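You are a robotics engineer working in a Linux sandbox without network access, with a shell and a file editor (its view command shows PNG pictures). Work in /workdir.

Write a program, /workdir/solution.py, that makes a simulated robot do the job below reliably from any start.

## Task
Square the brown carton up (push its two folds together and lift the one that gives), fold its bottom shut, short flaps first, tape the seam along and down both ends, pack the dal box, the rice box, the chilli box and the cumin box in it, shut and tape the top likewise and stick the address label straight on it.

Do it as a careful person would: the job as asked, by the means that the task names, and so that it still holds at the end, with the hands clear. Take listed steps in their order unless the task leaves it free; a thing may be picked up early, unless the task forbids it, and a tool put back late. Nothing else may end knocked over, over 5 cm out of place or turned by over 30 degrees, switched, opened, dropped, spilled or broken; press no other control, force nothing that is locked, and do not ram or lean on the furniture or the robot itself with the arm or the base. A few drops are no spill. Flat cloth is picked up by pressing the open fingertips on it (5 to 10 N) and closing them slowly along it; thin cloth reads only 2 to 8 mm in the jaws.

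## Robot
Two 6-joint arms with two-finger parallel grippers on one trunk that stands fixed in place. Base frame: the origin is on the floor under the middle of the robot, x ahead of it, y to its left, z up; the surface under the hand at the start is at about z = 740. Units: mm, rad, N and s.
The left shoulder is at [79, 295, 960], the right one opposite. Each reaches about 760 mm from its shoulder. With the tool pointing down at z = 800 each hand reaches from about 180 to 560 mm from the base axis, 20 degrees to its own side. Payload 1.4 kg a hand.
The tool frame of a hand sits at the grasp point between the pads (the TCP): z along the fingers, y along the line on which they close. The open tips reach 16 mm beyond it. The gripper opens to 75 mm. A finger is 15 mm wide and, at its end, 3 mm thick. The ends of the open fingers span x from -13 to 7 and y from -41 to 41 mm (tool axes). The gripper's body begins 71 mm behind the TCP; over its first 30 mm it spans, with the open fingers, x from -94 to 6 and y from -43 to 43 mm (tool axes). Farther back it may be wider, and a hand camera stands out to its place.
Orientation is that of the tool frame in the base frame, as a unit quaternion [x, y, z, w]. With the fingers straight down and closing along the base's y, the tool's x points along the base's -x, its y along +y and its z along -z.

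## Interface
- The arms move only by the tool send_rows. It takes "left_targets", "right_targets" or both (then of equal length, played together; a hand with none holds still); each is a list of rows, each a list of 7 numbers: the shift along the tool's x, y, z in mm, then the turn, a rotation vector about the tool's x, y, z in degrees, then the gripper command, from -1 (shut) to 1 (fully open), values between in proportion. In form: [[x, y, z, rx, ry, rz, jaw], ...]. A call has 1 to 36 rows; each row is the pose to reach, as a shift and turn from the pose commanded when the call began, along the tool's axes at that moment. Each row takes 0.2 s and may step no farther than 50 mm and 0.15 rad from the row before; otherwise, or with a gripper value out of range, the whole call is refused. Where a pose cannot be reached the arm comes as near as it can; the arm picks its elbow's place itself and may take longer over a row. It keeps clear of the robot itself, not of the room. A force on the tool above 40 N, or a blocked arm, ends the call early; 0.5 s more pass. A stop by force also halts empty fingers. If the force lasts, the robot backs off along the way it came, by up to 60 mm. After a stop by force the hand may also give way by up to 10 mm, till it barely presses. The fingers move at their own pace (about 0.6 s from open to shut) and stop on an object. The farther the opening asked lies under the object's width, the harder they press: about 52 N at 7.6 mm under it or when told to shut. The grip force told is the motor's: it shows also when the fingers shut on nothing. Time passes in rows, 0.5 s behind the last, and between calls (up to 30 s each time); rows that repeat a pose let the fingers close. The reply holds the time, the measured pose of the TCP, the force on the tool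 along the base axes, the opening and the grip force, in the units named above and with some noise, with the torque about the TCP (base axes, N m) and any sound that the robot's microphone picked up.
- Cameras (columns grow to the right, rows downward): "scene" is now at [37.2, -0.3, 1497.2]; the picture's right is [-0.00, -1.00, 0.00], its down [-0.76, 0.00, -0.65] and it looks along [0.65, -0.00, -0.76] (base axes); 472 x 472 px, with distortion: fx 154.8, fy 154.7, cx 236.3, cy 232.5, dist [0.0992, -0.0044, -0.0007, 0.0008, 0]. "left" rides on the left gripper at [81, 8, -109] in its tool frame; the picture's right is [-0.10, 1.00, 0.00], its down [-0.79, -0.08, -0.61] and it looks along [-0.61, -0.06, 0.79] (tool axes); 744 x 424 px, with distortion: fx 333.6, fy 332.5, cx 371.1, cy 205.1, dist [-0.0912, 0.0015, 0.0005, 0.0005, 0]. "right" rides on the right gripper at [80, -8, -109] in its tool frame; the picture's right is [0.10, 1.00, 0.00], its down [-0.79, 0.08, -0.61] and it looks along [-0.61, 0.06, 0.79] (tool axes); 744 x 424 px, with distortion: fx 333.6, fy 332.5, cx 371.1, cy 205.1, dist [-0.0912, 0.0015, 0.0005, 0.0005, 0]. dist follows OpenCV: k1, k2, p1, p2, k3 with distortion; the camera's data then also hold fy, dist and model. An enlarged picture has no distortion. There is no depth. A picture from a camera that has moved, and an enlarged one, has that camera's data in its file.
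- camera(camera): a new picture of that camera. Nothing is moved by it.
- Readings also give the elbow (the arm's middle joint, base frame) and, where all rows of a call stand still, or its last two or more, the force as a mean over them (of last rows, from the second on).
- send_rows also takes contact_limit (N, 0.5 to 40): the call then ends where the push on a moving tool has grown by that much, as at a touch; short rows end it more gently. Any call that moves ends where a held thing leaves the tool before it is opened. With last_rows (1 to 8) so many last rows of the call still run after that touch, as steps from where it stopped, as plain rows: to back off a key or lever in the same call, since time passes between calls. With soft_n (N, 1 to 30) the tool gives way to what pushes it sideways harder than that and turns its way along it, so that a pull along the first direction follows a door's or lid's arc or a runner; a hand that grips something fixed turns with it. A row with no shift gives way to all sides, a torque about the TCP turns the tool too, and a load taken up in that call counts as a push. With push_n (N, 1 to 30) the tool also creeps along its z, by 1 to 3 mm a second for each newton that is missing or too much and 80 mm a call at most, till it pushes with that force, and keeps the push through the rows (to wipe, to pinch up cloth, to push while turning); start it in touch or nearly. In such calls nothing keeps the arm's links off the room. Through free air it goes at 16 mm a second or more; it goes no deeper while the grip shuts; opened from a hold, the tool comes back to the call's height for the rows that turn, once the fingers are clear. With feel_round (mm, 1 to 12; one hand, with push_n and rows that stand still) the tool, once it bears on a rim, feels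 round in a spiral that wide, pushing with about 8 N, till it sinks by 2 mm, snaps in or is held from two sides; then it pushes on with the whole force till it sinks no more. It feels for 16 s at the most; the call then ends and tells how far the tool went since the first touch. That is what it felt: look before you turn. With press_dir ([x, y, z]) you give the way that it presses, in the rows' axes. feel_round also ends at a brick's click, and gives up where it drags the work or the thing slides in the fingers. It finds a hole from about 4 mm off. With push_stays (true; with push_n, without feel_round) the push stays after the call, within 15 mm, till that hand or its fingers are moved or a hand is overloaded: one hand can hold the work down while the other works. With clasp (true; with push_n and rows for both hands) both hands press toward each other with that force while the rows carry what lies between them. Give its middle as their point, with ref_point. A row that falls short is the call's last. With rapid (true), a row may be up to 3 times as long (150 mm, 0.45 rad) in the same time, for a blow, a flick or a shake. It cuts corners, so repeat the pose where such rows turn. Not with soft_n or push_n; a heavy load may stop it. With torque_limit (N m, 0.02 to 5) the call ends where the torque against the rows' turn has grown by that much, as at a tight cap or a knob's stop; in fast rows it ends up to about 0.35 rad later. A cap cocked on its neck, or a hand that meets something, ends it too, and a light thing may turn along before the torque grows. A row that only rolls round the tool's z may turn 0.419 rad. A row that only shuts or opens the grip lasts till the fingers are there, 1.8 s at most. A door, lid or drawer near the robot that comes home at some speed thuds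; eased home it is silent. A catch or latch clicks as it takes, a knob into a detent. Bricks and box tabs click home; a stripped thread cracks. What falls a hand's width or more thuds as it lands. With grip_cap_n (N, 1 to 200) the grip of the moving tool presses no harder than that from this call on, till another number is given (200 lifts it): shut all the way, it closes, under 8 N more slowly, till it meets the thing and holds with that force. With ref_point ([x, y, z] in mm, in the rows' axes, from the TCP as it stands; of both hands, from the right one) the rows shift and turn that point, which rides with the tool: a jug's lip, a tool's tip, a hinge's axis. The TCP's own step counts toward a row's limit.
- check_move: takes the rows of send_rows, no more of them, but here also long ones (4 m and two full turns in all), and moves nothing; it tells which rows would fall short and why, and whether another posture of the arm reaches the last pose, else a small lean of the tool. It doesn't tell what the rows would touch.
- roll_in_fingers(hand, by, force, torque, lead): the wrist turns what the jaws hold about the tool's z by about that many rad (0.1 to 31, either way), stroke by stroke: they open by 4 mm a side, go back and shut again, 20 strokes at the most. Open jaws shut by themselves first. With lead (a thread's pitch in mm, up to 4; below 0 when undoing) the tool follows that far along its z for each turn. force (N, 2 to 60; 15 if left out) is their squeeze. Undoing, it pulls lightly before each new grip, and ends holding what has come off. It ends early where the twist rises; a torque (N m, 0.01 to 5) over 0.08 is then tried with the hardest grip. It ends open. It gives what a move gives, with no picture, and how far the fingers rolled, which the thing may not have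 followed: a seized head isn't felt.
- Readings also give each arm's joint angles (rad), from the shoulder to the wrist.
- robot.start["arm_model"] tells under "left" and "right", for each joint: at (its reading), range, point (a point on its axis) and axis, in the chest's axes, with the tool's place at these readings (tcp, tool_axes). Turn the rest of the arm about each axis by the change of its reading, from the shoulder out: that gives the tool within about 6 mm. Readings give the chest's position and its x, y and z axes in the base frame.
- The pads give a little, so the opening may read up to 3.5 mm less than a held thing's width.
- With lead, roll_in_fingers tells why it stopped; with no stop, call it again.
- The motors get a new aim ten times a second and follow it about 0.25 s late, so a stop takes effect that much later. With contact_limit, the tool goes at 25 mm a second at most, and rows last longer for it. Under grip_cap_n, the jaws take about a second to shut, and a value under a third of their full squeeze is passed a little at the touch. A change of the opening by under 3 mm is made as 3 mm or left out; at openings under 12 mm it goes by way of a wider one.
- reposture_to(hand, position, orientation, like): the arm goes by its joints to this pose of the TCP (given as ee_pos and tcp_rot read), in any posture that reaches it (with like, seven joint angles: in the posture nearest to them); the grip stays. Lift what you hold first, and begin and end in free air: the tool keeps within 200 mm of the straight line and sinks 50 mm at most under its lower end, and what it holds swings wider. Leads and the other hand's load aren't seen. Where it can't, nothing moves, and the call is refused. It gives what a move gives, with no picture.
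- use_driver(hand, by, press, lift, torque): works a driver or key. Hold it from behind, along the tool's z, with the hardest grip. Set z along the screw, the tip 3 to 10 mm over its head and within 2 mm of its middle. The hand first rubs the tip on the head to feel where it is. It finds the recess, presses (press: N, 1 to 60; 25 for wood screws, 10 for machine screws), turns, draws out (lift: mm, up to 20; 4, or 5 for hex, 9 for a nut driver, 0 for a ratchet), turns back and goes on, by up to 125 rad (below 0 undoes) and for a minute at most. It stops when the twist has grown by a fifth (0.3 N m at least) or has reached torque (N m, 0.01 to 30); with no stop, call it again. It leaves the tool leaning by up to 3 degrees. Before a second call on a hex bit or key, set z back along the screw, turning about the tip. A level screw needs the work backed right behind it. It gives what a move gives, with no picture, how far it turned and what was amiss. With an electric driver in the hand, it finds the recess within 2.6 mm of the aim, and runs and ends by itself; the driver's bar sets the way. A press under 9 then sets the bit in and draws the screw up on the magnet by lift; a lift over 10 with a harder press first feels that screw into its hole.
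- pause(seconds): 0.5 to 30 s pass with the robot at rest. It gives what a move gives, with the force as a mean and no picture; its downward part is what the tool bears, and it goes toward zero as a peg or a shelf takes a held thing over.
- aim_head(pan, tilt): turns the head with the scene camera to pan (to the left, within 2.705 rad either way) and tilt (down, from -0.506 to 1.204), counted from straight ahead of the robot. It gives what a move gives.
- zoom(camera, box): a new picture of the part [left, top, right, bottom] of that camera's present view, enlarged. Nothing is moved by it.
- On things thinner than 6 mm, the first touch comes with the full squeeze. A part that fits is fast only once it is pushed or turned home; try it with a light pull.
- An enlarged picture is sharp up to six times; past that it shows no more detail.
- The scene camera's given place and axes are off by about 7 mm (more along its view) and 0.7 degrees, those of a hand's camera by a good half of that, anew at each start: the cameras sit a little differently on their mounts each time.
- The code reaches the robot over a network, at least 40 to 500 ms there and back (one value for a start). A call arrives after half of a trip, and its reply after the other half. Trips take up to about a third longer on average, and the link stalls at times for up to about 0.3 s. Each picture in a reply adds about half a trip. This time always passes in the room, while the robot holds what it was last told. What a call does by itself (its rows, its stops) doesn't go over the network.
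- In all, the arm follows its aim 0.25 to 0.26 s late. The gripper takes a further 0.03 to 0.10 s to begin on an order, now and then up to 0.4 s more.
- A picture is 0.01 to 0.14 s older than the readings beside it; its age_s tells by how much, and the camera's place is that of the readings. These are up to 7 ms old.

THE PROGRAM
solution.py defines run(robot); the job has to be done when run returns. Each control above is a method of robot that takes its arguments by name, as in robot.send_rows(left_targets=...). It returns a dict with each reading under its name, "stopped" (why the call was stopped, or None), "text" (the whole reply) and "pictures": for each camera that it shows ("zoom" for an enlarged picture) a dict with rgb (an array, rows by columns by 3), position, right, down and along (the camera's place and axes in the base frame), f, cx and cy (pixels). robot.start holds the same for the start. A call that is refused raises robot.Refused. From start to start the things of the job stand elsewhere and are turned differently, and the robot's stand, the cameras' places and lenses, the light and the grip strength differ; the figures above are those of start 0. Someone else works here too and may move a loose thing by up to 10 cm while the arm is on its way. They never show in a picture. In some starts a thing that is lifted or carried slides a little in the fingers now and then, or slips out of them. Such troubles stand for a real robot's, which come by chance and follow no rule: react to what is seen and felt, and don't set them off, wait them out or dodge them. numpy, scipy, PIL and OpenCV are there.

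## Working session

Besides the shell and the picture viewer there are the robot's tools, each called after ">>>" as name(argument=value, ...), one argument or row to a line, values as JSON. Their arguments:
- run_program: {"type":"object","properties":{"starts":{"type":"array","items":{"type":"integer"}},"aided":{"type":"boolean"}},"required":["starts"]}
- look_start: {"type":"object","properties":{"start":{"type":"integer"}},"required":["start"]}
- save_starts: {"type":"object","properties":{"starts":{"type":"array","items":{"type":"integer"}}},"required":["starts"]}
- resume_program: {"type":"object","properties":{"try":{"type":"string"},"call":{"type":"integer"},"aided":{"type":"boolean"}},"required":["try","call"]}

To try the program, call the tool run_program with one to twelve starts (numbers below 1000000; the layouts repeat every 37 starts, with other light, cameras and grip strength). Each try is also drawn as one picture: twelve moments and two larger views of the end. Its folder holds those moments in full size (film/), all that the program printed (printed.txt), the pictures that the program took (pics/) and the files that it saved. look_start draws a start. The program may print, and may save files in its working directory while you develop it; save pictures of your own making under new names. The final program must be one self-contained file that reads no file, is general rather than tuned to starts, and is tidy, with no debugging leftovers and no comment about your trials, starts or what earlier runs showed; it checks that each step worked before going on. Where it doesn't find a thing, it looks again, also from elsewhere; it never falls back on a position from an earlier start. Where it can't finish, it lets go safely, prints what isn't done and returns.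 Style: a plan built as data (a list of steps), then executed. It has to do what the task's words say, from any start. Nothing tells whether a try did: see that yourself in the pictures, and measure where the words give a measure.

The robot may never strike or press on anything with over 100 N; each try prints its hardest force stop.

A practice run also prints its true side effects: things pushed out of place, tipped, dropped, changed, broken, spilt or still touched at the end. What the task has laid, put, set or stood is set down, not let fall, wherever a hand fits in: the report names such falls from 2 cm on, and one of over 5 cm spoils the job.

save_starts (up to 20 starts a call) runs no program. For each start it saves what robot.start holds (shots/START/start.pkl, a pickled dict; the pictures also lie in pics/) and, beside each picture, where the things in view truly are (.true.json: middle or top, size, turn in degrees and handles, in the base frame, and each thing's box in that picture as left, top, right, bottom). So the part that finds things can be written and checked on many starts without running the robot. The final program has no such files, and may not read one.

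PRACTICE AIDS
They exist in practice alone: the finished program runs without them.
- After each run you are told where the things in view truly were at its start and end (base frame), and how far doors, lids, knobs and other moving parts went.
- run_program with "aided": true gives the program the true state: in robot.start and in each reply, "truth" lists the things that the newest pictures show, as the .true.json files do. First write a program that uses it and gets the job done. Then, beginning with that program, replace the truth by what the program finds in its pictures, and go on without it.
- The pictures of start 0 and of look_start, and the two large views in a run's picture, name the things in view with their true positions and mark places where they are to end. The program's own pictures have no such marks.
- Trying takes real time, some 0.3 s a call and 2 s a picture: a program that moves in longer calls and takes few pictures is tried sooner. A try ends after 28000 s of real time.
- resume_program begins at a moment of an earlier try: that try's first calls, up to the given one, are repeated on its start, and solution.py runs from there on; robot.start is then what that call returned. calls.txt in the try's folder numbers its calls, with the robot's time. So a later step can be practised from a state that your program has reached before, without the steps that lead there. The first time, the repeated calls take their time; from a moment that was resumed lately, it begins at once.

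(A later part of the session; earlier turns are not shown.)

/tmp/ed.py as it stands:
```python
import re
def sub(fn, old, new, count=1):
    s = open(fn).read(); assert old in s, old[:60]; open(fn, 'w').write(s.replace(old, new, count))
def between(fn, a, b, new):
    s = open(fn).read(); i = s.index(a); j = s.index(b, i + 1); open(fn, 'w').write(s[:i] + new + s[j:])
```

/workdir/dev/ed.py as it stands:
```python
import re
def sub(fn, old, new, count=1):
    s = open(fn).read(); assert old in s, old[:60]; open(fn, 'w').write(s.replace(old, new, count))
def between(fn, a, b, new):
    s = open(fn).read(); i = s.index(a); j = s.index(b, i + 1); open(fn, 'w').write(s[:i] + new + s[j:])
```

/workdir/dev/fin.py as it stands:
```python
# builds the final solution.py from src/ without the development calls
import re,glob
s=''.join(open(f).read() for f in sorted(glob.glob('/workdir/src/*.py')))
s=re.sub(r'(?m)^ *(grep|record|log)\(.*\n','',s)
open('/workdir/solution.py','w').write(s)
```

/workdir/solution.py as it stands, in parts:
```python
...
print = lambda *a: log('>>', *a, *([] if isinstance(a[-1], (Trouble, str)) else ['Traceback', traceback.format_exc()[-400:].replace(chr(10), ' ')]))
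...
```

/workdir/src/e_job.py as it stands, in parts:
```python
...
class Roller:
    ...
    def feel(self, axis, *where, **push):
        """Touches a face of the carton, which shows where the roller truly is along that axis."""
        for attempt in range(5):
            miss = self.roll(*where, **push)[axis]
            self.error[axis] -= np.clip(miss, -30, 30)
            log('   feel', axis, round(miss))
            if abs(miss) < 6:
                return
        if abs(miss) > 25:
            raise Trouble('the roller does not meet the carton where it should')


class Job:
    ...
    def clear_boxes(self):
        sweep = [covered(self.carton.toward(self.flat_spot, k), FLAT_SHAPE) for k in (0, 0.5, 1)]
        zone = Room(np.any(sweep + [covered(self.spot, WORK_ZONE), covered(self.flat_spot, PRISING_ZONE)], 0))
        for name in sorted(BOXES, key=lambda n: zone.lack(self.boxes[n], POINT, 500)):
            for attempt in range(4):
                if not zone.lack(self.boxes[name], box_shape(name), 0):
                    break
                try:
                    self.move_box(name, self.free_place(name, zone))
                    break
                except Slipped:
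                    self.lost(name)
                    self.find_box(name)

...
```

```bash
cd /workdir && sed -i 's/        for attempt in range(5):\n            if self.eyes.seam/XX/' src/e_job.py && python3 - <<'EOF'
exec(open('dev/ed.py').read())
sub('src/e_job.py', '''        for attempt in range(5):
            if self.eyes.seam_in_front''', '''        for attempt in range(4):
            if self.eyes.seam_in_front''')
EOF
cp -r src src_bak13 && python3 dev/fin.py && python3 -c "
import ast,builtins,symtable
src=open('solution.py').read()
t=ast.parse(src)
import importlib.util
spec=importlib.util.spec_from_file_location('s','solution.py'); m=importlib.util.module_from_spec(spec); spec.loader.exec_module(m)
# undefined globals
def walk(tb):
    for s in tb.get_symbols():
        if s.is_global() and s.is_referenced() and not hasattr(m,s.get_name()) and not hasattr(builtins,s.get_name()): print('undefined',s.get_name(),'in',tb.get_name())
    for c in tb.get_children(): walk(c)
walk(symtable.symtable(src,'s','exec'))
import re
names=[n.name for n in ast.walk(t) if isinstance(n,(ast.FunctionDef,ast.ClassDef))]+[x.id for n in t.body if isinstance(n,ast.Assign) for tg in n.targets for x in ast.walk(tg) if isinstance(x,ast.Name)]
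for n in t.body:
    if isinstance(n,(ast.Import,ast.ImportFrom)): names+=[(a.asname or a.name) for a in n.names]
for n in names:
    if len(re.findall(r'\b'+re.escape(n)+r'\b',src))<2: print('unused',n)
"; wc solution.py; grep -n "open(\|pickle\|truth\|print(\|grep\|record\|log(" solution.py; head -30 solution.py
```

```text
undefined h in top
undefined s in top
undefined angle in top
undefined shear in top
undefined short in top
undefined long in top
undefined lie in top
undefined lean in top
undefined turn in top
undefined name in top
 1898 12145 95122 solution.py
278:    r, g, b = np.moveaxis(np.log(np.float32(rgb) + 4), -1, 0)
1887:            print('Trouble:', trouble)
1896:            print('Not done:', '; '.join(left[0] for left in PLAN[k:]))
1898:    print('The carton is packed, taped and labelled.')
"""Squares up a flat carton, tapes its bottom, packs four boxes, tapes the top and labels it."""
import re
from collections import namedtuple
from itertools import groupby, product

import cv2
import numpy as np
from scipy import ndimage
from scipy.optimize import least_squares
from scipy.spatial.transform import Rotation

# ---------------------------------------------------------------- geometry (mm, N; angles in degrees)

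X, Y, Z = np.eye(3)
TABLE = 740.0
SIDE = {'left': 1, 'right': -1}
HANDS = tuple(SIDE)


def unit(v):
    return np.asarray(v, float) / np.linalg.norm(v)


def sin(a):
    return np.sin(np.radians(a))


def cos(a):
    return np.cos(np.radians(a))
```

>>> run_program(
  starts=[123,124,125,126,127,128,129,130,131,132,133,134],
  aided=false,
)

```text
start 123: the program ran to its end; ended at 1582 s after 618 calls; force stops 3, the hardest at 70 N; side effects: none; picture: runs/119_start123/film.png
truly, at the start (base frame, mm): brown carton middle [379.0, -33.0, 742.0], turned -85.0 degrees; dal box middle [372.0, 301.0, 773.0], turned 47.0 degrees; brown carton inside top [335.0, -37.0, 828.0], turned -85.0 degrees; rice box middle [541.0, 344.0, 773.0], turned 143.0 degrees; chilli box middle [516.0, 163.0, 770.0], turned 87.0 degrees; cumin box middle [664.0, 268.0, 770.0], turned -35.0 degrees; address label middle [658.0, -372.0, 815.0], turned -92.0 degrees; brown carton front bottom flap middle [286.0, -41.0, 742.0], turned to 0.0 degrees (shut 90.0, open 0.0); brown carton left bottom flap middle [286.0, -6.0, 749.0], turned to 0.0 degrees (shut 90.0, open 0.0); brown carton left wall middle [376.0, 2.0, 749.0], turned to 2.0 degrees (shut 90.0, open 0.0); brown carton back bottom flap middle [301.0, -210.0, 752.0], turned to 0.0 degrees (shut 90.0, open 0.0); brown carton back wall middle [394.0, -202.0, 752.0], turned to 178.0 degrees (shut 90.0, open 0.0); brown carton left top flap middle [465.0, 10.0, 749.0], turned to 0.0 degrees (shut 90.0, open 0.0); brown carton front top flap middle [473.0, -24.0, 742.0], turned to 0.0 degrees (shut 90.0, open 0.0); brown carton back top flap middle [488.0, -193.0, 752.0], turned to 0.0 degrees (shut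 90.0, open 0.0)
truly, at the end (base frame, mm): cumin box middle [481.0, 101.0, 777.0], turned 92.0 degrees; address label middle [662.0, -372.0, 815.0], turned -91.0 degrees; red tape gun middle [529.0, -390.0, 789.0], turned 84.0 degrees
truly, parts that move: brown carton front bottom flap turns from 90 (shut) to 0 (open) degrees: 0 at the start, 0 to 90.4 on the way, 90 at the end; brown carton left bottom flap turns from 90 (shut) to 0 (open) degrees: 0 at the start, 0 to 152.3 on the way, 89.7 at the end; brown carton left wall turns from 90 (shut) to 0 (open) degrees: 2 at the start, 2 to 135 on the way, 88.9 at the end; brown carton back bottom flap turns from 90 (shut) to 0 (open) degrees: 0 at the start, 0 to 90.5 on the way, 90 at the end; brown carton back wall turns from 90 (shut) to 0 (open) degrees: 178 at the start, 45 to 178 on the way, 91.1 at the end; brown carton left top flap turns from 90 (shut) to 0 (open) degrees: 0 at the start, -1.5 to 109.3 on the way, 90 at the end; brown carton front top flap turns from 90 (shut) to 0 (open) degrees: 0 at the start, -3 to 90.3 on the way, 90.2 at the end; brown carton back top flap turns from 90 (shut) to 0 (open) degrees: 0 at the start, -2.8 to 90.3 on the way, 90.2 at the end
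Trouble: a move ended early: stopped in row 5 (right hand): the force on the tool passed its limit at 70 N (the readings are from after the stop); the commanded pose is now the measured one
Trouble: a move ended early: stopped in row 1 (right hand): the force on the tool passed its limit at 44 N (the readings are from after the stop); the commanded pose is now the measured one
Trouble: a move ended early: stopped in row 1 (right hand): the force on the tool passed its limit at 41 N (the readings are from after the stop); the commanded pose is now the measured one
Not done: tape the other end and half of the top; see that the seam of the top is taped all along; stick the label on; put the tape gun back

start 124: the program ran to its end; ended at 1560 s after 670 calls; force stops 0; side effects: none; picture: runs/119_start124/film.png
truly, at the start (base frame, mm): brown carton middle [325.0, -120.0, 742.0], turned -84.0 degrees; dal box middle [245.0, 145.0, 773.0], turned -52.0 degrees; brown carton inside top [281.0, -124.0, 828.0], turned -84.0 degrees; rice box middle [417.0, 166.0, 773.0], turned -124.0 degrees; chilli box middle [527.0, 24.0, 770.0], turned -130.0 degrees; cumin box middle [512.0, 305.0, 770.0], turned -153.0 degrees; address label middle [612.0, -475.0, 815.0], turned -94.0 degrees; brown carton front bottom flap middle [232.0, -130.0, 742.0], turned to 0.0 degrees (shut 90.0, open 0.0); brown carton left bottom flap middle [232.0, -94.0, 749.0], turned to 0.0 degrees (shut 90.0, open 0.0); brown carton left wall middle [321.0, -85.0, 749.0], turned to 2.0 degrees (shut 90.0, open 0.0); brown carton back wall middle [343.0, -288.0, 752.0], turned to 178.0 degrees (shut 90.0, open 0.0); brown carton back bottom flap middle [250.0, -299.0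, 752.0], turned to 0.0 degrees (shut 90.0, open 0.0); brown carton front top flap middle [418.0, -109.0, 742.0], turned to 0.0 degrees (shut 90.0, open 0.0); brown carton left top flap middle [411.0, -75.0, 749.0], turned to 0.0 degrees (shut 90.0, open 0.0); brown carton back top flap middle [437.0, -278.0, 752.0], turned to 0.0 degrees (shut 90.0, open 0.0)
truly, at the end (base frame, mm): cumin box middle [494.0, 34.0, 777.0], turned -93.0 degrees; address label middle [399.0, -23.0, 846.0], turned -7.0 degrees; red tape gun middle [395.0, -591.0, 769.0], turned 3.0 degrees
truly, parts that move: brown carton front bottom flap turns from 90 (shut) to 0 (open) degrees: 0 at the start, 0 to 90.3 on the way, 90 at the end; brown carton left bottom flap turns from 90 (shut) to 0 (open) degrees: 0 at the start, 0 to 148.2 on the way, 89.7 at the end; brown carton left wall turns from 90 (shut) to 0 (open) degrees: 2 at the start, 2 to 135 on the way, 88.9 at the end; brown carton back wall turns from 90 (shut) to 0 (open) degrees: 178 at the start, 45 to 178 on the way, 91.1 at the end; brown carton back bottom flap turns from 90 (shut) to 0 (open) degrees: 0 at the start, 0 to 90.4 on the way, 90 at the end; brown carton front top flap turns from 90 (shut) to 0 (open) degrees: 0 at the start, -8 to 90.3 on the way, 90.1 at the end; brown carton left top flap turns from 90 (shut) to 0 (open) degrees: 0 at the start, 0 to 110.5 on the way, 89.9 at the end; brown carton back top flap turns from 90 (shut) to 0 (open) degrees: 0 at the start, -3.2 to 90.3 on the way, 89.9 at the end
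The carton is packed, taped and labelled.

start 125: the program ran to its end; ended at 1659 s after 692 calls; force stops 0; side effects: none; picture: runs/119_start125/film.png
truly, at the start (base frame, mm): brown carton middle [358.0, 38.0, 742.0], turned -65.0 degrees; dal box middle [290.0, 228.0, 773.0], turned -170.0 degrees; brown carton inside top [317.0, 19.0, 828.0], turned -65.0 degrees; rice box middle [460.0, 296.0, 773.0], turned 19.0 degrees; chilli box middle [627.0, 94.0, 770.0], turned -13.0 degrees; cumin box middle [638.0, 249.0, 770.0], turned -118.0 degrees; address label middle [689.0, -373.0, 815.0], turned -74.0 degrees; brown carton back bottom flap middle [345.0, -156.0, 752.0], turned to 0.0 degrees (shut 90.0, open 0.0); brown carton back wall middle [430.0, -116.0, 752.0], turned to 178.0 degrees (shut 90.0, open 0.0); brown carton front bottom flap middle [273.0, -2.0, 742.0], turned to 0.0 degrees (shut 90.0, open 0.0); brown carton left bottom flap middle [261.0, 32.0, 749.0], turned to 0.0 degrees (shut 90.0, open 0.0); brown carton left top flap middle [424.0, 108.0, 749.0], turned to 0.0 degrees (shut 90.0, open 0.0); brown carton left wall middle [343.0, 70.0, 749.0], turned to 2.0 degrees (shut 90.0, open 0.0); brown carton back top flap middle [515.0, -76.0, 752.0], turned to 0.0 degrees (shut 90.0, open 0.0); brown carton front top flap middle [443.0, 78.0, 742.0], turned to 0.0 degrees (shut 90.0, open 0.0); red tape gun middle [440.0, -410.0, 769.0], turned 16.0 degrees
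truly, at the end (base frame, mm): cumin box middle [475.0, 106.0, 777.0], turned 89.0 degrees; address label middle [396.0, 41.0, 845.0], turned 3.0 degrees; red tape gun middle [449.0, -402.0, 769.0], turned 19.0 degrees
truly, parts that move: brown carton back bottom flap turns from 90 (shut) to 0 (open) degrees: 0 at the start, 0 to 90.4 on the way, 90 at the end; brown carton back wall turns from 90 (shut) to 0 (open) degrees: 178 at the start, 45 to 178 on the way, 91.2 at the end; brown carton front bottom flap turns from 90 (shut) to 0 (open) degrees: 0 at the start, 0 to 90.3 on the way, 90 at the end; brown carton left bottom flap turns from 90 (shut) to 0 (open) degrees: 0 at the start, 0 to 151.7 on the way, 89.7 at the end; brown carton left top flap turns from 90 (shut) to 0 (open) degrees: 0 at the start, -1.6 to 110.7 on the way, 89.9 at the end; brown carton left wall turns from 90 (shut) to 0 (open) degrees: 2 at the start, 2 to 135 on the way, 88.8 at the end; brown carton back top flap turns from 90 (shut) to 0 (open) degrees: 0 at the start, -1.8 to 90.3 on the way, 90.2 at the end; brown carton front top flap turns from 90 (shut) to 0 (open) degrees: 0 at the start, -0.5 to 90.3 on the way, 90.2 at the end
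The carton is packed, taped and labelled.

start 126: the program ran to its end; ended at 1689 s after 631 calls; force stops 0; side effects: none; picture: runs/119_start126/film.png
truly, at the start (base frame, mm): dal box middle [427.0, 452.0, 773.0], turned -58.0 degrees; brown carton inside top [422.0, 110.0, 828.0], turned -97.0 degrees; rice box middle [607.0, 303.0, 773.0], turned 112.0 degrees; chilli box middle [427.0, 333.0, 770.0], turned -61.0 degrees; cumin box middle [582.0, 441.0, 770.0], turned 34.0 degrees; address label middle [652.0, -219.0, 815.0], turned -98.0 degrees; brown carton back bottom flap middle [352.0, -52.0, 752.0], turned to 0.0 degrees (shut 90.0, open 0.0); brown carton right bottom flap middle [351.0, -88.0, 745.0], turned to -0.0 degrees (shut 90.0, open 0.0); brown carton front bottom flap middle [373.0, 116.0, 742.0], turned to 0.0 degrees (shut 90.0, open 0.0); brown carton back wall middle [445.0, -64.0, 752.0], turned to 178.0 degrees (shut 90.0, open 0.0); brown carton left bottom flap middle [382.0, 151.0, 749.0], turned to 0.0 degrees (shut 90.0, open 0.0); brown carton left wall middle [471.0, 139.0, 749.0], turned to 2.0 degrees (shut 90.0, open 0.0); brown carton back top flap middle [538.0, -76.0, 752.0], turned to 0.0 degrees (shut 90.0, open 0.0); red tape gun middle [428.0, -274.0, 769.0], turned 14.0 degrees; brown carton front top flap middle [559.0, 92.0, 742.0], turned to 0.0 degrees (shut 90.0, open 0.0); brown carton left top flap middle [560.0, 128.0, 749.0], turned to 0.0 degrees (shut 90.0, open 0.0)
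truly, at the end (base frame, mm): brown carton middle [523.0, 46.0, 792.0], turned -86.0 degrees; cumin box middle [477.0, 106.0, 777.0], turned 97.0 degrees; address label middle [394.0, 44.0, 845.0], turned 6.0 degrees; red tape gun middle [439.0, -268.0, 769.0], turned 19.0 degrees
truly, parts that move: brown carton back bottom flap turns from 90 (shut) to 0 (open) degrees: 0 at the start, 0 to 90.4 on the way, 90 at the end; brown carton right bottom flap turns from 90 (shut) to 0 (open) degrees: -0 at the start, -0 to 154 on the way, 89.7 at the end; brown carton front bottom flap turns from 90 (shut) to 0 (open) degrees: 0 at the start, 0 to 90.3 on the way, 90 at the end; brown carton back wall turns from 90 (shut) to 0 (open) degrees: 178 at the start, 45 to 178 on the way, 91.2 at the end; brown carton left bottom flap turns from 90 (shut) to 0 (open) degrees: 0 at the start, 0 to 149.3 on the way, 89.7 at the end; brown carton left wall turns from 90 (shut) to 0 (open) degrees: 2 at the start, 2 to 135 on the way, 88.8 at the end; brown carton back top flap turns from 90 (shut) to 0 (open) degrees: 0 at the start, -1.5 to 90.3 on the way, 90.1 at the end; brown carton front top flap turns from 90 (shut) to 0 (open) degrees: 0 at the start, -2.1 to 90.3 on the way, 90.1 at the end
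The carton is packed, taped and labelled.

start 127: the program ran to its end; ended at 1790 s after 718 calls; force stops 1, the hardest at 40 N; side effects: none; picture: runs/119_start127/film.png
truly, at the start (base frame, mm): dal box middle [371.0, 428.0, 773.0], turned 86.0 degrees; brown carton inside top [401.0, 131.0, 828.0], turned -102.0 degrees; rice box middle [542.0, 328.0, 773.0], turned 105.0 degrees; chilli box middle [668.0, 253.0, 770.0], turned -30.0 degrees; cumin box middle [648.0, 405.0, 770.0], turned -69.0 degrees; address label middle [752.0, -316.0, 815.0], turned -53.0 degrees; brown carton back bottom flap middle [319.0, -26.0, 752.0], turned to 0.0 degrees (shut 90.0, open 0.0); brown carton back wall middle [411.0, -44.0, 752.0], turned to 178.0 degrees (shut 90.0, open 0.0); brown carton left bottom flap middle [364.0, 174.0, 749.0], turned to 0.0 degrees (shut 90.0, open 0.0); brown carton front bottom flap middle [353.0, 141.0, 742.0], turned to 0.0 degrees (shut 90.0, open 0.0); brown carton left wall middle [452.0, 156.0, 749.0], turned to 2.0 degrees (shut 90.0, open 0.0); brown carton back top flap middle [503.0, -63.0, 752.0], turned to 0.0 degrees (shut 90.0, open 0.0); brown carton front top flap middle [537.0, 103.0, 742.0], turned to 0.0 degrees (shut 90.0, open 0.0); brown carton left top flap middle [540.0, 138.0, 749.0], turned to 0.0 degrees (shut 90.0, open 0.0)
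truly, at the end (base frame, mm): brown carton middle [527.0, 44.0, 792.0], turned -88.0 degrees; cumin box middle [485.0, 98.0, 777.0], turned -85.0 degrees; address label middle [403.0, 42.0, 845.0], turned 2.0 degrees; red tape gun middle [484.0, -360.0, 767.0], turned 4.0 degrees
truly, parts that move: brown carton back bottom flap turns from 90 (shut) to 0 (open) degrees: 0 at the start, 0 to 90.4 on the way, 90 at the end; brown carton back wall turns from 90 (shut) to 0 (open) degrees: 178 at the start, 45 to 178 on the way, 91.1 at the end; brown carton left bottom flap turns from 90 (shut) to 0 (open) degrees: 0 at the start, 0 to 148.8 on the way, 89.7 at the end; brown carton front bottom flap turns from 90 (shut) to 0 (open) degrees: 0 at the start, 0 to 90.3 on the way, 90 at the end; brown carton left wall turns from 90 (shut) to 0 (open) degrees: 2 at the start, 2 to 135 on the way, 88.9 at the end; brown carton back top flap turns from 90 (shut) to 0 (open) degrees: 0 at the start, -1.3 to 90.3 on the way, 90 at the end; brown carton front top flap turns from 90 (shut) to 0 (open) degrees: 0 at the start, -2.3 to 90.3 on the way, 90.2 at the end; brown carton left top flap turns from 90 (shut) to 0 (open) degrees: 0 at the start, 0 to 109.7 on the way, 89.9 at the end
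Trouble: a move ended early: stopped in row 5 (right hand): the force on the tool passed its limit at 40 N (the readings are from after the stop); the commanded pose is now the measured one
The carton is packed, taped and labelled.

start 128: the program ran to its end; ended at 1430 s after 607 calls; force stops 0; side effects: none; picture: runs/119_start128/film.png
truly, at the start (base frame, mm): dal box middle [352.0, 357.0, 773.0], turned 149.0 degrees; brown carton inside top [457.0, 147.0, 828.0], turned -117.0 degrees; rice box middle [372.0, 510.0, 773.0], turned 170.0 degrees; chilli box middle [477.0, 361.0, 770.0], turned 113.0 degrees; cumin box middle [631.0, 359.0, 770.0], turned -28.0 degrees; address label middle [674.0, -233.0, 815.0], turned -88.0 degrees; brown carton back bottom flap middle [336.0, 18.0, 752.0], turned to 0.0 degrees (shut 90.0, open 0.0); brown carton back wall middle [419.0, -25.0, 752.0], turned to 178.0 degrees (shut 90.0, open 0.0); brown carton front bottom flap middle [413.0, 169.0, 742.0], turned to 0.0 degrees (shut 90.0, open 0.0); brown carton back top flap middle [503.0, -67.0, 752.0], turned to 0.0 degrees (shut 90.0, open 0.0); brown carton left bottom flap middle [433.0, 199.0, 749.0], turned to 0.0 degrees (shut 90.0, open 0.0); brown carton left wall middle [513.0, 158.0, 749.0], turned to 2.0 degrees (shut 90.0, open 0.0); brown carton front top flap middle [580.0, 84.0, 742.0], turned to 0.0 degrees (shut 90.0, open 0.0); brown carton left top flap middle [593.0, 117.0, 749.0], turned to 0.0 degrees (shut 90.0, open 0.0)
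truly, at the end (base frame, mm): brown carton middle [517.0, 41.0, 792.0], turned -90.0 degrees; cumin box middle [472.0, 105.0, 777.0], turned 90.0 degrees; address label middle [394.0, 42.0, 845.0], turned -1.0 degrees; red tape gun middle [475.0, -355.0, 769.0], turned -2.0 degrees
truly, parts that move: brown carton back bottom flap turns from 90 (shut) to 0 (open) degrees: 0 at the start, 0 to 90.4 on the way, 90 at the end; brown carton back wall turns from 90 (shut) to 0 (open) degrees: 178 at the start, 45 to 178 on the way, 91.1 at the end; brown carton front bottom flap turns from 90 (shut) to 0 (open) degrees: 0 at the start, 0 to 90.4 on the way, 90 at the end; brown carton back top flap turns from 90 (shut) to 0 (open) degrees: 0 at the start, -1 to 90.3 on the way, 90.2 at the end; brown carton left bottom flap turns from 90 (shut) to 0 (open) degrees: 0 at the start, 0 to 151.1 on the way, 89.7 at the end; brown carton left wall turns from 90 (shut) to 0 (open) degrees: 2 at the start, 2 to 135 on the way, 88.9 at the end; brown carton front top flap turns from 90 (shut) to 0 (open) degrees: 0 at the start, -2.7 to 90.3 on the way, 90.2 at the end; brown carton left top flap turns from 90 (shut) to 0 (open) degrees: 0 at the start, 0 to 109.4 on the way, 89.9 at the end
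The carton is packed, taped and labelled.

start 129: the program ran to its end; ended at 1585 s after 699 calls; force stops 0; side effects: none; picture: runs/119_start129/film.png
truly, at the start (base frame, mm): dal box middle [427.0, 249.0, 773.0], turned -174.0 degrees; brown carton inside top [364.0, 59.0, 828.0], turned -87.0 degrees; rice box middle [649.0, 213.0, 773.0], turned -96.0 degrees; chilli box middle [471.0, 382.0, 770.0], turned 121.0 degrees; cumin box middle [595.0, 398.0, 770.0], turned 55.0 degrees; address label middle [764.0, -303.0, 815.0], turned -96.0 degrees; brown carton front bottom flap middle [315.0, 56.0, 742.0], turned to 0.0 degrees (shut 90.0, open 0.0); brown carton left bottom flap middle [316.0, 91.0, 749.0], turned to 0.0 degrees (shut 90.0, open 0.0); brown carton back bottom flap middle [324.0, -114.0, 752.0], turned to 0.0 degrees (shut 90.0, open 0.0); brown carton left wall middle [406.0, 96.0, 749.0], turned to 2.0 degrees (shut 90.0, open 0.0); brown carton back wall middle [418.0, -108.0, 752.0], turned to 178.0 degrees (shut 90.0, open 0.0); brown carton front top flap middle [502.0, 67.0, 742.0], turned to 0.0 degrees (shut 90.0, open 0.0); brown carton left top flap middle [496.0, 102.0, 749.0], turned to 0.0 degrees (shut 90.0, open 0.0); brown carton back top flap middle [512.0, -103.0, 752.0], turned to 0.0 degrees (shut 90.0, open 0.0)
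truly, at the end (base frame, mm): cumin box middle [480.0, 117.0, 777.0], turned 88.0 degrees; address label middle [392.0, 49.0, 845.0], turned 0.0 degrees; red tape gun middle [539.0, -391.0, 769.0], turned 19.0 degrees
truly, parts that move: brown carton front bottom flap turns from 90 (shut) to 0 (open) degrees: 0 at the start, 0 to 90.4 on the way, 90 at the end; brown carton left bottom flap turns from 90 (shut) to 0 (open) degrees: 0 at the start, 0 to 153.4 on the way, 89.7 at the end; brown carton back bottom flap turns from 90 (shut) to 0 (open) degrees: 0 at the start, 0 to 90.4 on the way, 90 at the end; brown carton left wall turns from 90 (shut) to 0 (open) degrees: 2 at the start, 2 to 135 on the way, 87.7 at the end; brown carton back wall turns from 90 (shut) to 0 (open) degrees: 178 at the start, 45 to 178 on the way, 92.3 at the end; brown carton front top flap turns from 90 (shut) to 0 (open) degrees: 0 at the start, -0.5 to 90.3 on the way, 90.2 at the end; brown carton left top flap turns from 90 (shut) to 0 (open) degrees: 0 at the start, -1.1 to 103.2 on the way, 89.9 at the end; brown carton back top flap turns from 90 (shut) to 0 (open) degrees: 0 at the start, -3.5 to 90.3 on the way, 90.2 at the end
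The carton is packed, taped and labelled.

start 130: the program ran to its end; ended at 1773 s after 695 calls; force stops 0; side effects: none; picture: runs/119_start130/film.png
truly, at the start (base frame, mm): brown carton middle [399.0, -44.0, 742.0], turned -89.0 degrees; dal box middle [542.0, 183.0, 773.0], turned 64.0 degrees; brown carton inside top [354.0, -44.0, 828.0], turned -89.0 degrees; rice box middle [439.0, 307.0, 773.0], turned -74.0 degrees; chilli box middle [420.0, 195.0, 770.0], turned 172.0 degrees; cumin box middle [598.0, 400.0, 770.0], turned 137.0 degrees; address label middle [761.0, -380.0, 815.0], turned -112.0 degrees; brown carton front bottom flap middle [305.0, -45.0, 742.0], turned to 0.0 degrees (shut 90.0, open 0.0); brown carton left bottom flap middle [309.0, -9.0, 749.0], turned to 0.0 degrees (shut 90.0, open 0.0); brown carton back bottom flap middle [307.0, -214.0, 752.0], turned to 0.0 degrees (shut 90.0, open 0.0); brown carton left wall middle [399.0, -9.0, 749.0], turned to 2.0 degrees (shut 90.0, open 0.0); brown carton back wall middle [400.0, -214.0, 752.0], turned to 178.0 degrees (shut 90.0, open 0.0); brown carton left top flap middle [489.0, -8.0, 749.0], turned to 0.0 degrees (shut 90.0, open 0.0); brown carton front top flap middle [493.0, -43.0, 742.0], turned to 0.0 degrees (shut 90.0, open 0.0); brown carton back top flap middle [494.0, -213.0, 752.0], turned to 0.0 degrees (shut 90.0, open 0.0)
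truly, at the end (base frame, mm): brown carton middle [519.0, 26.0, 792.0], turned -93.0 degrees; cumin box middle [478.0, 97.0, 777.0], turned -92.0 degrees; address label middle [394.0, 36.0, 845.0], turned -3.0 degrees; red tape gun middle [538.0, -408.0, 769.0], turned 21.0 degrees
truly, parts that move: brown carton front bottom flap turns from 90 (shut) to 0 (open) degrees: 0 at the start, 0 to 90.5 on the way, 90 at the end; brown carton left bottom flap turns from 90 (shut) to 0 (open) degrees: 0 at the start, 0 to 154.8 on the way, 89.7 at the end; brown carton back bottom flap turns from 90 (shut) to 0 (open) degrees: 0 at the start, 0 to 90.4 on the way, 90 at the end; brown carton left wall turns from 90 (shut) to 0 (open) degrees: 2 at the start, 2 to 135 on the way, 88.8 at the end; brown carton back wall turns from 90 (shut) to 0 (open) degrees: 178 at the start, 45 to 178 on the way, 91.2 at the end; brown carton left top flap turns from 90 (shut) to 0 (open) degrees: 0 at the start, -2.7 to 104.4 on the way, 89.9 at the end; brown carton front top flap turns from 90 (shut) to 0 (open) degrees: 0 at the start, -3.6 to 90.3 on the way, 90.2 at the end; brown carton back top flap turns from 90 (shut) to 0 (open) degrees: 0 at the start, -4 to 90.3 on the way, 90.2 at the end
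The carton is packed, taped and labelled.

start 131: the program ran to its end; ended at 168 s after 131 calls; force stops 3, the hardest at 49 N; side effects: none; picture: runs/119_start131/film.png
truly, at the start (base frame, mm): dal box middle [292.0, 272.0, 773.0], turned -93.0 degrees; brown carton inside top [385.0, 90.0, 828.0], turned -122.0 degrees; rice box middle [362.0, 409.0, 773.0], turned 165.0 degrees; chilli box middle [222.0, 157.0, 770.0], turned 97.0 degrees; cumin box middle [649.0, 225.0, 770.0], turned 166.0 degrees; address label middle [647.0, -373.0, 815.0], turned -84.0 degrees; brown carton back bottom flap middle [253.0, -28.0, 752.0], turned to 0.0 degrees (shut 90.0, open 0.0); brown carton back wall middle [332.0, -78.0, 752.0], turned to 178.0 degrees (shut 90.0, open 0.0); brown carton left bottom flap middle [365.0, 144.0, 749.0], turned to 0.0 degrees (shut 90.0, open 0.0); brown carton back top flap middle [412.0, -127.0, 752.0], turned to 0.0 degrees (shut 90.0, open 0.0); brown carton front bottom flap middle [343.0, 116.0, 742.0], turned to 0.0 degrees (shut 90.0, open 0.0); brown carton left wall middle [441.0, 96.0, 749.0], turned to 2.0 degrees (shut 90.0, open 0.0); brown carton front top flap middle [502.0, 17.0, 742.0], turned to 0.0 degrees (shut 90.0, open 0.0); brown carton left top flap middle [517.0, 49.0, 749.0], turned to 0.0 degrees (shut 90.0, open 0.0)
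truly, at the end (base frame, mm): brown carton middle [435.0, 64.0, 742.0], turned -126.0 degrees; dal box middle [536.0, 429.0, 773.0], turned 129.0 degrees; brown carton inside top [399.0, 90.0, 829.0], turned -126.0 degrees; rice box middle [361.0, 457.0, 773.0], turned 174.0 degrees; chilli box middle [222.0, 157.0, 770.0], turned 97.0 degrees; cumin box middle [649.0, 225.0, 770.0], turned 166.0 degrees; address label middle [647.0, -373.0, 815.0], turned -84.0 degrees; red tape gun middle [409.0, -480.0, 769.0], turned -6.0 degrees
truly, parts that move: brown carton back bottom flap turns from 90 (shut) to 0 (open) degrees: 0 at the start, 0 to 0 on the way, 0 at the end; brown carton back wall turns from 90 (shut) to 0 (open) degrees: 178 at the start, 178 to 178 on the way, 178 at the end; brown carton left bottom flap turns from 90 (shut) to 0 (open) degrees: 0 at the start, 0 to 0 on the way, 0 at the end; brown carton back top flap turns from 90 (shut) to 0 (open) degrees: 0 at the start, 0 to 0 on the way, 0 at the end; brown carton front bottom flap turns from 90 (shut) to 0 (open) degrees: 0 at the start, 0 to 0 on the way, -0 at the end; brown carton left wall turns from 90 (shut) to 0 (open) degrees: 2 at the start, 2 to 2 on the way, 2 at the end; brown carton front top flap turns from 90 (shut) to 0 (open) degrees: 0 at the start, 0 to 0 on the way, -0 at the end; brown carton left top flap turns from 90 (shut) to 0 (open) degrees: 0 at the start, 0 to 0 on the way, 0 at the end
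Trouble: a move ended early: stopped in row 4 (right hand): the force on the tool passed its limit at 49 N (the readings are from after the stop); the commanded pose is now the measured one
Trouble: a move ended early: stopped in row 4 (right hand): the force on the tool passed its limit at 42 N (the readings are from after the stop); the commanded pose is now the measured one
Trouble: a move ended early: stopped in row 4 (right hand): the force on the tool passed its limit at 47 N (the readings are from after the stop); the commanded pose is now the measured one
Not done: square the carton up; lay the tape gun ready; stand the carton bottom up; fold the short flaps of the bottom; fold the long flaps of the bottom; tape one end and half the seam of the bottom; turn the carton round; hold the flaps of the bottom down; tape the other end and half of the bottom; see that the seam of the bottom is taped all along; turn the carton over; pack the dal box; pack the rice box; pack the chilli box; pack the cumin box; fold the short flaps of the top; fold the long flaps of the top; tape one end and half the seam of the top; turn the carton round; hold the flaps of the top down; tape the other end and half of the top; see that the seam of the top is taped all along; stick the label on; put the tape gun back

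start 132: the program ran to its end; ended at 1863 s after 712 calls; force stops 0; side effects: none; picture: runs/119_start132/film.png
truly, at the start (base frame, mm): brown carton middle [379.0, -53.0, 742.0], turned -73.0 degrees; dal box middle [441.0, 184.0, 773.0], turned 80.0 degrees; brown carton inside top [336.0, -66.0, 828.0], turned -73.0 degrees; rice box middle [329.0, 320.0, 773.0], turned -81.0 degrees; chilli box middle [588.0, 160.0, 770.0], turned 129.0 degrees; cumin box middle [652.0, 277.0, 770.0], turned -158.0 degrees; address label middle [688.0, -366.0, 815.0], turned -92.0 degrees; brown carton left bottom flap middle [283.0, -45.0, 749.0], turned to 0.0 degrees (shut 90.0, open 0.0); brown carton front bottom flap middle [289.0, -80.0, 742.0], turned to 0.0 degrees (shut 90.0, open 0.0); brown carton left wall middle [369.0, -20.0, 749.0], turned to 2.0 degrees (shut 90.0, open 0.0); brown carton back bottom flap middle [337.0, -243.0, 752.0], turned to 0.0 degrees (shut 90.0, open 0.0); brown carton left top flap middle [455.0, 6.0, 749.0], turned to 0.0 degrees (shut 90.0, open 0.0); brown carton front top flap middle [469.0, -26.0, 742.0], turned to 0.0 degrees (shut 90.0, open 0.0); brown carton back wall middle [427.0, -216.0, 752.0], turned to 178.0 degrees (shut 90.0, open 0.0); brown carton back top flap middle [517.0, -189.0, 752.0], turned to 0.0 degrees (shut 90.0, open 0.0)
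truly, at the end (base frame, mm): cumin box middle [482.0, 102.0, 777.0], turned -90.0 degrees; address label middle [400.0, 49.0, 846.0], turned 3.0 degrees; red tape gun middle [368.0, -548.0, 769.0], turned 13.0 degrees
truly, parts that move: brown carton left bottom flap turns from 90 (shut) to 0 (open) degrees: 0 at the start, 0 to 154.6 on the way, 89.7 at the end; brown carton front bottom flap turns from 90 (shut) to 0 (open) degrees: 0 at the start, 0 to 90.5 on the way, 90 at the end; brown carton left wall turns from 90 (shut) to 0 (open) degrees: 2 at the start, 2 to 135 on the way, 89.5 at the end; brown carton back bottom flap turns from 90 (shut) to 0 (open) degrees: 0 at the start, 0 to 90.4 on the way, 90 at the end; brown carton left top flap turns from 90 (shut) to 0 (open) degrees: 0 at the start, -2.2 to 97.7 on the way, 89.7 at the end; brown carton front top flap turns from 90 (shut) to 0 (open) degrees: 0 at the start, -1.8 to 90.3 on the way, 89.9 at the end; brown carton back wall turns from 90 (shut) to 0 (open) degrees: 178 at the start, 45 to 178 on the way, 90.5 at the end; brown carton back top flap turns from 90 (shut) to 0 (open) degrees: 0 at the start, -1.9 to 90.3 on the way, 89.2 at the end
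The carton is packed, taped and labelled.

start 133: the program ran to its end; ended at 1711 s after 619 calls; force stops 0; side effects: none; picture: runs/119_start133/film.png
truly, at the start (base frame, mm): brown carton middle [361.0, 1.0, 742.0], turned -60.0 degrees; dal box middle [431.0, 297.0, 773.0], turned -60.0 degrees; brown carton inside top [322.0, -21.0, 828.0], turned -60.0 degrees; rice box middle [271.0, 366.0, 773.0], turned -9.0 degrees; chilli box middle [532.0, 103.0, 770.0], turned -115.0 degrees; cumin box middle [583.0, 305.0, 770.0], turned -32.0 degrees; address label middle [628.0, -364.0, 815.0], turned -110.0 degrees; brown carton left bottom flap middle [266.0, -13.0, 749.0], turned to 0.0 degrees (shut 90.0, open 0.0); brown carton front bottom flap middle [280.0, -46.0, 742.0], turned to 0.0 degrees (shut 90.0, open 0.0); brown carton left wall middle [344.0, 31.0, 749.0], turned to 2.0 degrees (shut 90.0, open 0.0); brown carton back bottom flap middle [364.0, -193.0, 752.0], turned to 0.0 degrees (shut 90.0, open 0.0); brown carton back wall middle [446.0, -147.0, 752.0], turned to 178.0 degrees (shut 90.0, open 0.0); brown carton left top flap middle [422.0, 76.0, 749.0], turned to 0.0 degrees (shut 90.0, open 0.0); brown carton front top flap middle [443.0, 47.0, 742.0], turned to 0.0 degrees (shut 90.0, open 0.0); brown carton back top flap middle [527.0, -100.0, 752.0], turned to 0.0 degrees (shut 90.0, open 0.0)
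truly, at the end (base frame, mm): cumin box middle [485.0, 100.0, 777.0], turned 91.0 degrees; address label middle [399.0, 30.0, 845.0], turned 0.0 degrees; red tape gun middle [382.0, -498.0, 769.0], turned 7.0 degrees
truly, parts that move: brown carton left bottom flap turns from 90 (shut) to 0 (open) degrees: 0 at the start, 0 to 151.1 on the way, 89.7 at the end; brown carton front bottom flap turns from 90 (shut) to 0 (open) degrees: 0 at the start, 0 to 90.4 on the way, 90 at the end; brown carton left wall turns from 90 (shut) to 0 (open) degrees: 2 at the start, 2 to 135 on the way, 88.9 at the end; brown carton back bottom flap turns from 90 (shut) to 0 (open) degrees: 0 at the start, 0 to 90.3 on the way, 90 at the end; brown carton back wall turns from 90 (shut) to 0 (open) degrees: 178 at the start, 45 to 178 on the way, 91.1 at the end; brown carton left top flap turns from 90 (shut) to 0 (open) degrees: 0 at the start, -0.4 to 103 on the way, 89.9 at the end; brown carton front top flap turns from 90 (shut) to 0 (open) degrees: 0 at the start, -4.3 to 90.3 on the way, 90.2 at the end; brown carton back top flap turns from 90 (shut) to 0 (open) degrees: 0 at the start, -3.4 to 90.3 on the way, 90.2 at the end
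The carton is packed, taped and labelled.

start 134: the program ran to its end; ended at 1588 s after 657 calls; force stops 0; side effects: none; picture: runs/119_start134/film.png
truly, at the start (base frame, mm): brown carton middle [343.0, -65.0, 742.0], turned -84.0 degrees; dal box middle [634.0, 53.0, 773.0], turned -44.0 degrees; brown carton inside top [299.0, -70.0, 828.0], turned -84.0 degrees; rice box middle [358.0, 160.0, 773.0], turned -99.0 degrees; chilli box middle [465.0, 150.0, 770.0], turned -63.0 degrees; cumin box middle [657.0, 227.0, 770.0], turned -11.0 degrees; address label middle [642.0, -473.0, 815.0], turned -90.0 degrees; brown carton front bottom flap middle [250.0, -75.0, 742.0], turned to 0.0 degrees (shut 90.0, open 0.0); brown carton left wall middle [339.0, -30.0, 749.0], turned to 2.0 degrees (shut 90.0, open 0.0); brown carton left bottom flap middle [250.0, -40.0, 749.0], turned to 0.0 degrees (shut 90.0, open 0.0); brown carton back wall middle [362.0, -234.0, 752.0], turned to 178.0 degrees (shut 90.0, open 0.0); brown carton back bottom flap middle [269.0, -244.0, 752.0], turned to 0.0 degrees (shut 90.0, open 0.0); brown carton front top flap middle [437.0, -54.0, 742.0], turned to 0.0 degrees (shut 90.0, open 0.0); brown carton left top flap middle [429.0, -20.0, 749.0], turned to 0.0 degrees (shut 90.0, open 0.0); brown carton back top flap middle [455.0, -223.0, 752.0], turned to 0.0 degrees (shut 90.0, open 0.0)
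truly, at the end (base frame, mm): cumin box middle [495.0, 46.0, 777.0], turned 76.0 degrees; address label middle [398.0, -11.0, 845.0], turned -11.0 degrees; red tape gun middle [455.0, -517.0, 769.0], turned -8.0 degrees
truly, parts that move: brown carton front bottom flap turns from 90 (shut) to 0 (open) degrees: 0 at the start, -1.1 to 90.4 on the way, 90 at the end; brown carton left wall turns from 90 (shut) to 0 (open) degrees: 2 at the start, 2 to 135 on the way, 88.9 at the end; brown carton left bottom flap turns from 90 (shut) to 0 (open) degrees: 0 at the start, 0 to 151.1 on the way, 89.7 at the end; brown carton back wall turns from 90 (shut) to 0 (open) degrees: 178 at the start, 45 to 178 on the way, 91.1 at the end; brown carton back bottom flap turns from 90 (shut) to 0 (open) degrees: 0 at the start, -1.5 to 90.3 on the way, 90 at the end; brown carton front top flap turns from 90 (shut) to 0 (open) degrees: 0 at the start, -1.7 to 90.3 on the way, 90.2 at the end; brown carton left top flap turns from 90 (shut) to 0 (open) degrees: 0 at the start, -2.2 to 106.7 on the way, 89.9 at the end; brown carton back top flap turns from 90 (shut) to 0 (open) degrees: 0 at the start, -0.8 to 90.3 on the way, 90.2 at the end
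Trouble: the far long flap did not fold as it should
The carton is packed, taped and labelled.
```

```bash
cd /workdir && cp solution.py final_119.py && ls runs/119_start131 runs/119_start131/film && head -c 600 runs/119_start131/calls.txt && echo && tail -45 runs/119_start131/calls.txt | cut -c1-220
```

```text
runs/119_start131:
calls.txt
film
film.png
pics
printed.txt
solution.py

runs/119_start131/film:
00_0s.png
01_9s.png
02_13s.png
03_27s.png
04_39s.png
05_64s.png
06_77s.png
07_95s.png
08_112s.png
09_132s.png
10_147s.png
11_168s.png
1 1.0 s send_rows
2 4.5 s send_rows
3 5.7 s aim_head
4 5.7 s camera
5 5.8 s zoom
6 5.9 s zoom
7 6.0 s zoom
8 6.9 s zoom
9 9.0 s aim_head
10 9.1 s camera
11 9.1 s zoom
12 11.0 s aim_head
13 11.0 s camera
14 11.1 s zoom
15 12.9 s aim_head
16 13.0 s camera
17 13.0 s zoom
18 14.8 s aim_head
19 14.9 s camera
20 15.0 s zoom
21 15.3 s zoom
22 15.4 s zoom
23 15.5 s zoom
24 16.5 s zoom
25 16.9 s zoom
26 17.0 s zoom
27 17.0 s zoom
28 17.9 s zoom
29 18.3 s zoom
30 18.4 s zoom
31 18.5 s zoom
32 19.1 s zoom
33 19.6 s zoom
34 19.7 s zoom
35 19.7 s zoom
36 20.2 s zoom
37 20.4 s zoom
38 20.4 s zoom
39 20.5 s 
87 98.6 s send_rows
88 99.8 s send_rows
89 102.9 s send_rows
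90 103.7 s reposture_to
91 105.1 s send_rows
92 106.8 s send_rows
93 108.2 s send_rows
94 112.3 s send_rows
95 113.1 s reposture_to
96 113.2 s zoom
97 113.5 s zoom
98 114.0 s zoom
99 118.4 s send_rows
100 120.2 s send_rows
101 120.9 s send_rows
102 121.7 s send_rows
103 122.4 s send_rows
104 123.7 s send_rows
105 125.0 s send_rows
106 126.8 s send_rows
107 127.8 s send_rows
108 130.9 s send_rows
109 132.4 s send_rows
110 134.2 s send_rows
111 135.5 s send_rows
112 139.7 s send_rows
113 139.7 s zoom
114 140.1 s zoom
115 140.5 s zoom
116 144.9 s send_rows
117 146.7 s send_rows
118 147.4 s send_rows
119 148.2 s send_rows
120 148.9 s send_rows
121 150.2 s send_rows
122 151.6 s send_rows
123 153.3 s send_rows
124 154.3 s send_rows
125 157.6 s send_rows
126 158.4 s reposture_to
127 159.8 s send_rows
128 161.6 s send_rows
129 162.9 s send_rows
130 167.1 s send_rows
131 167.9 s reposture_to
```

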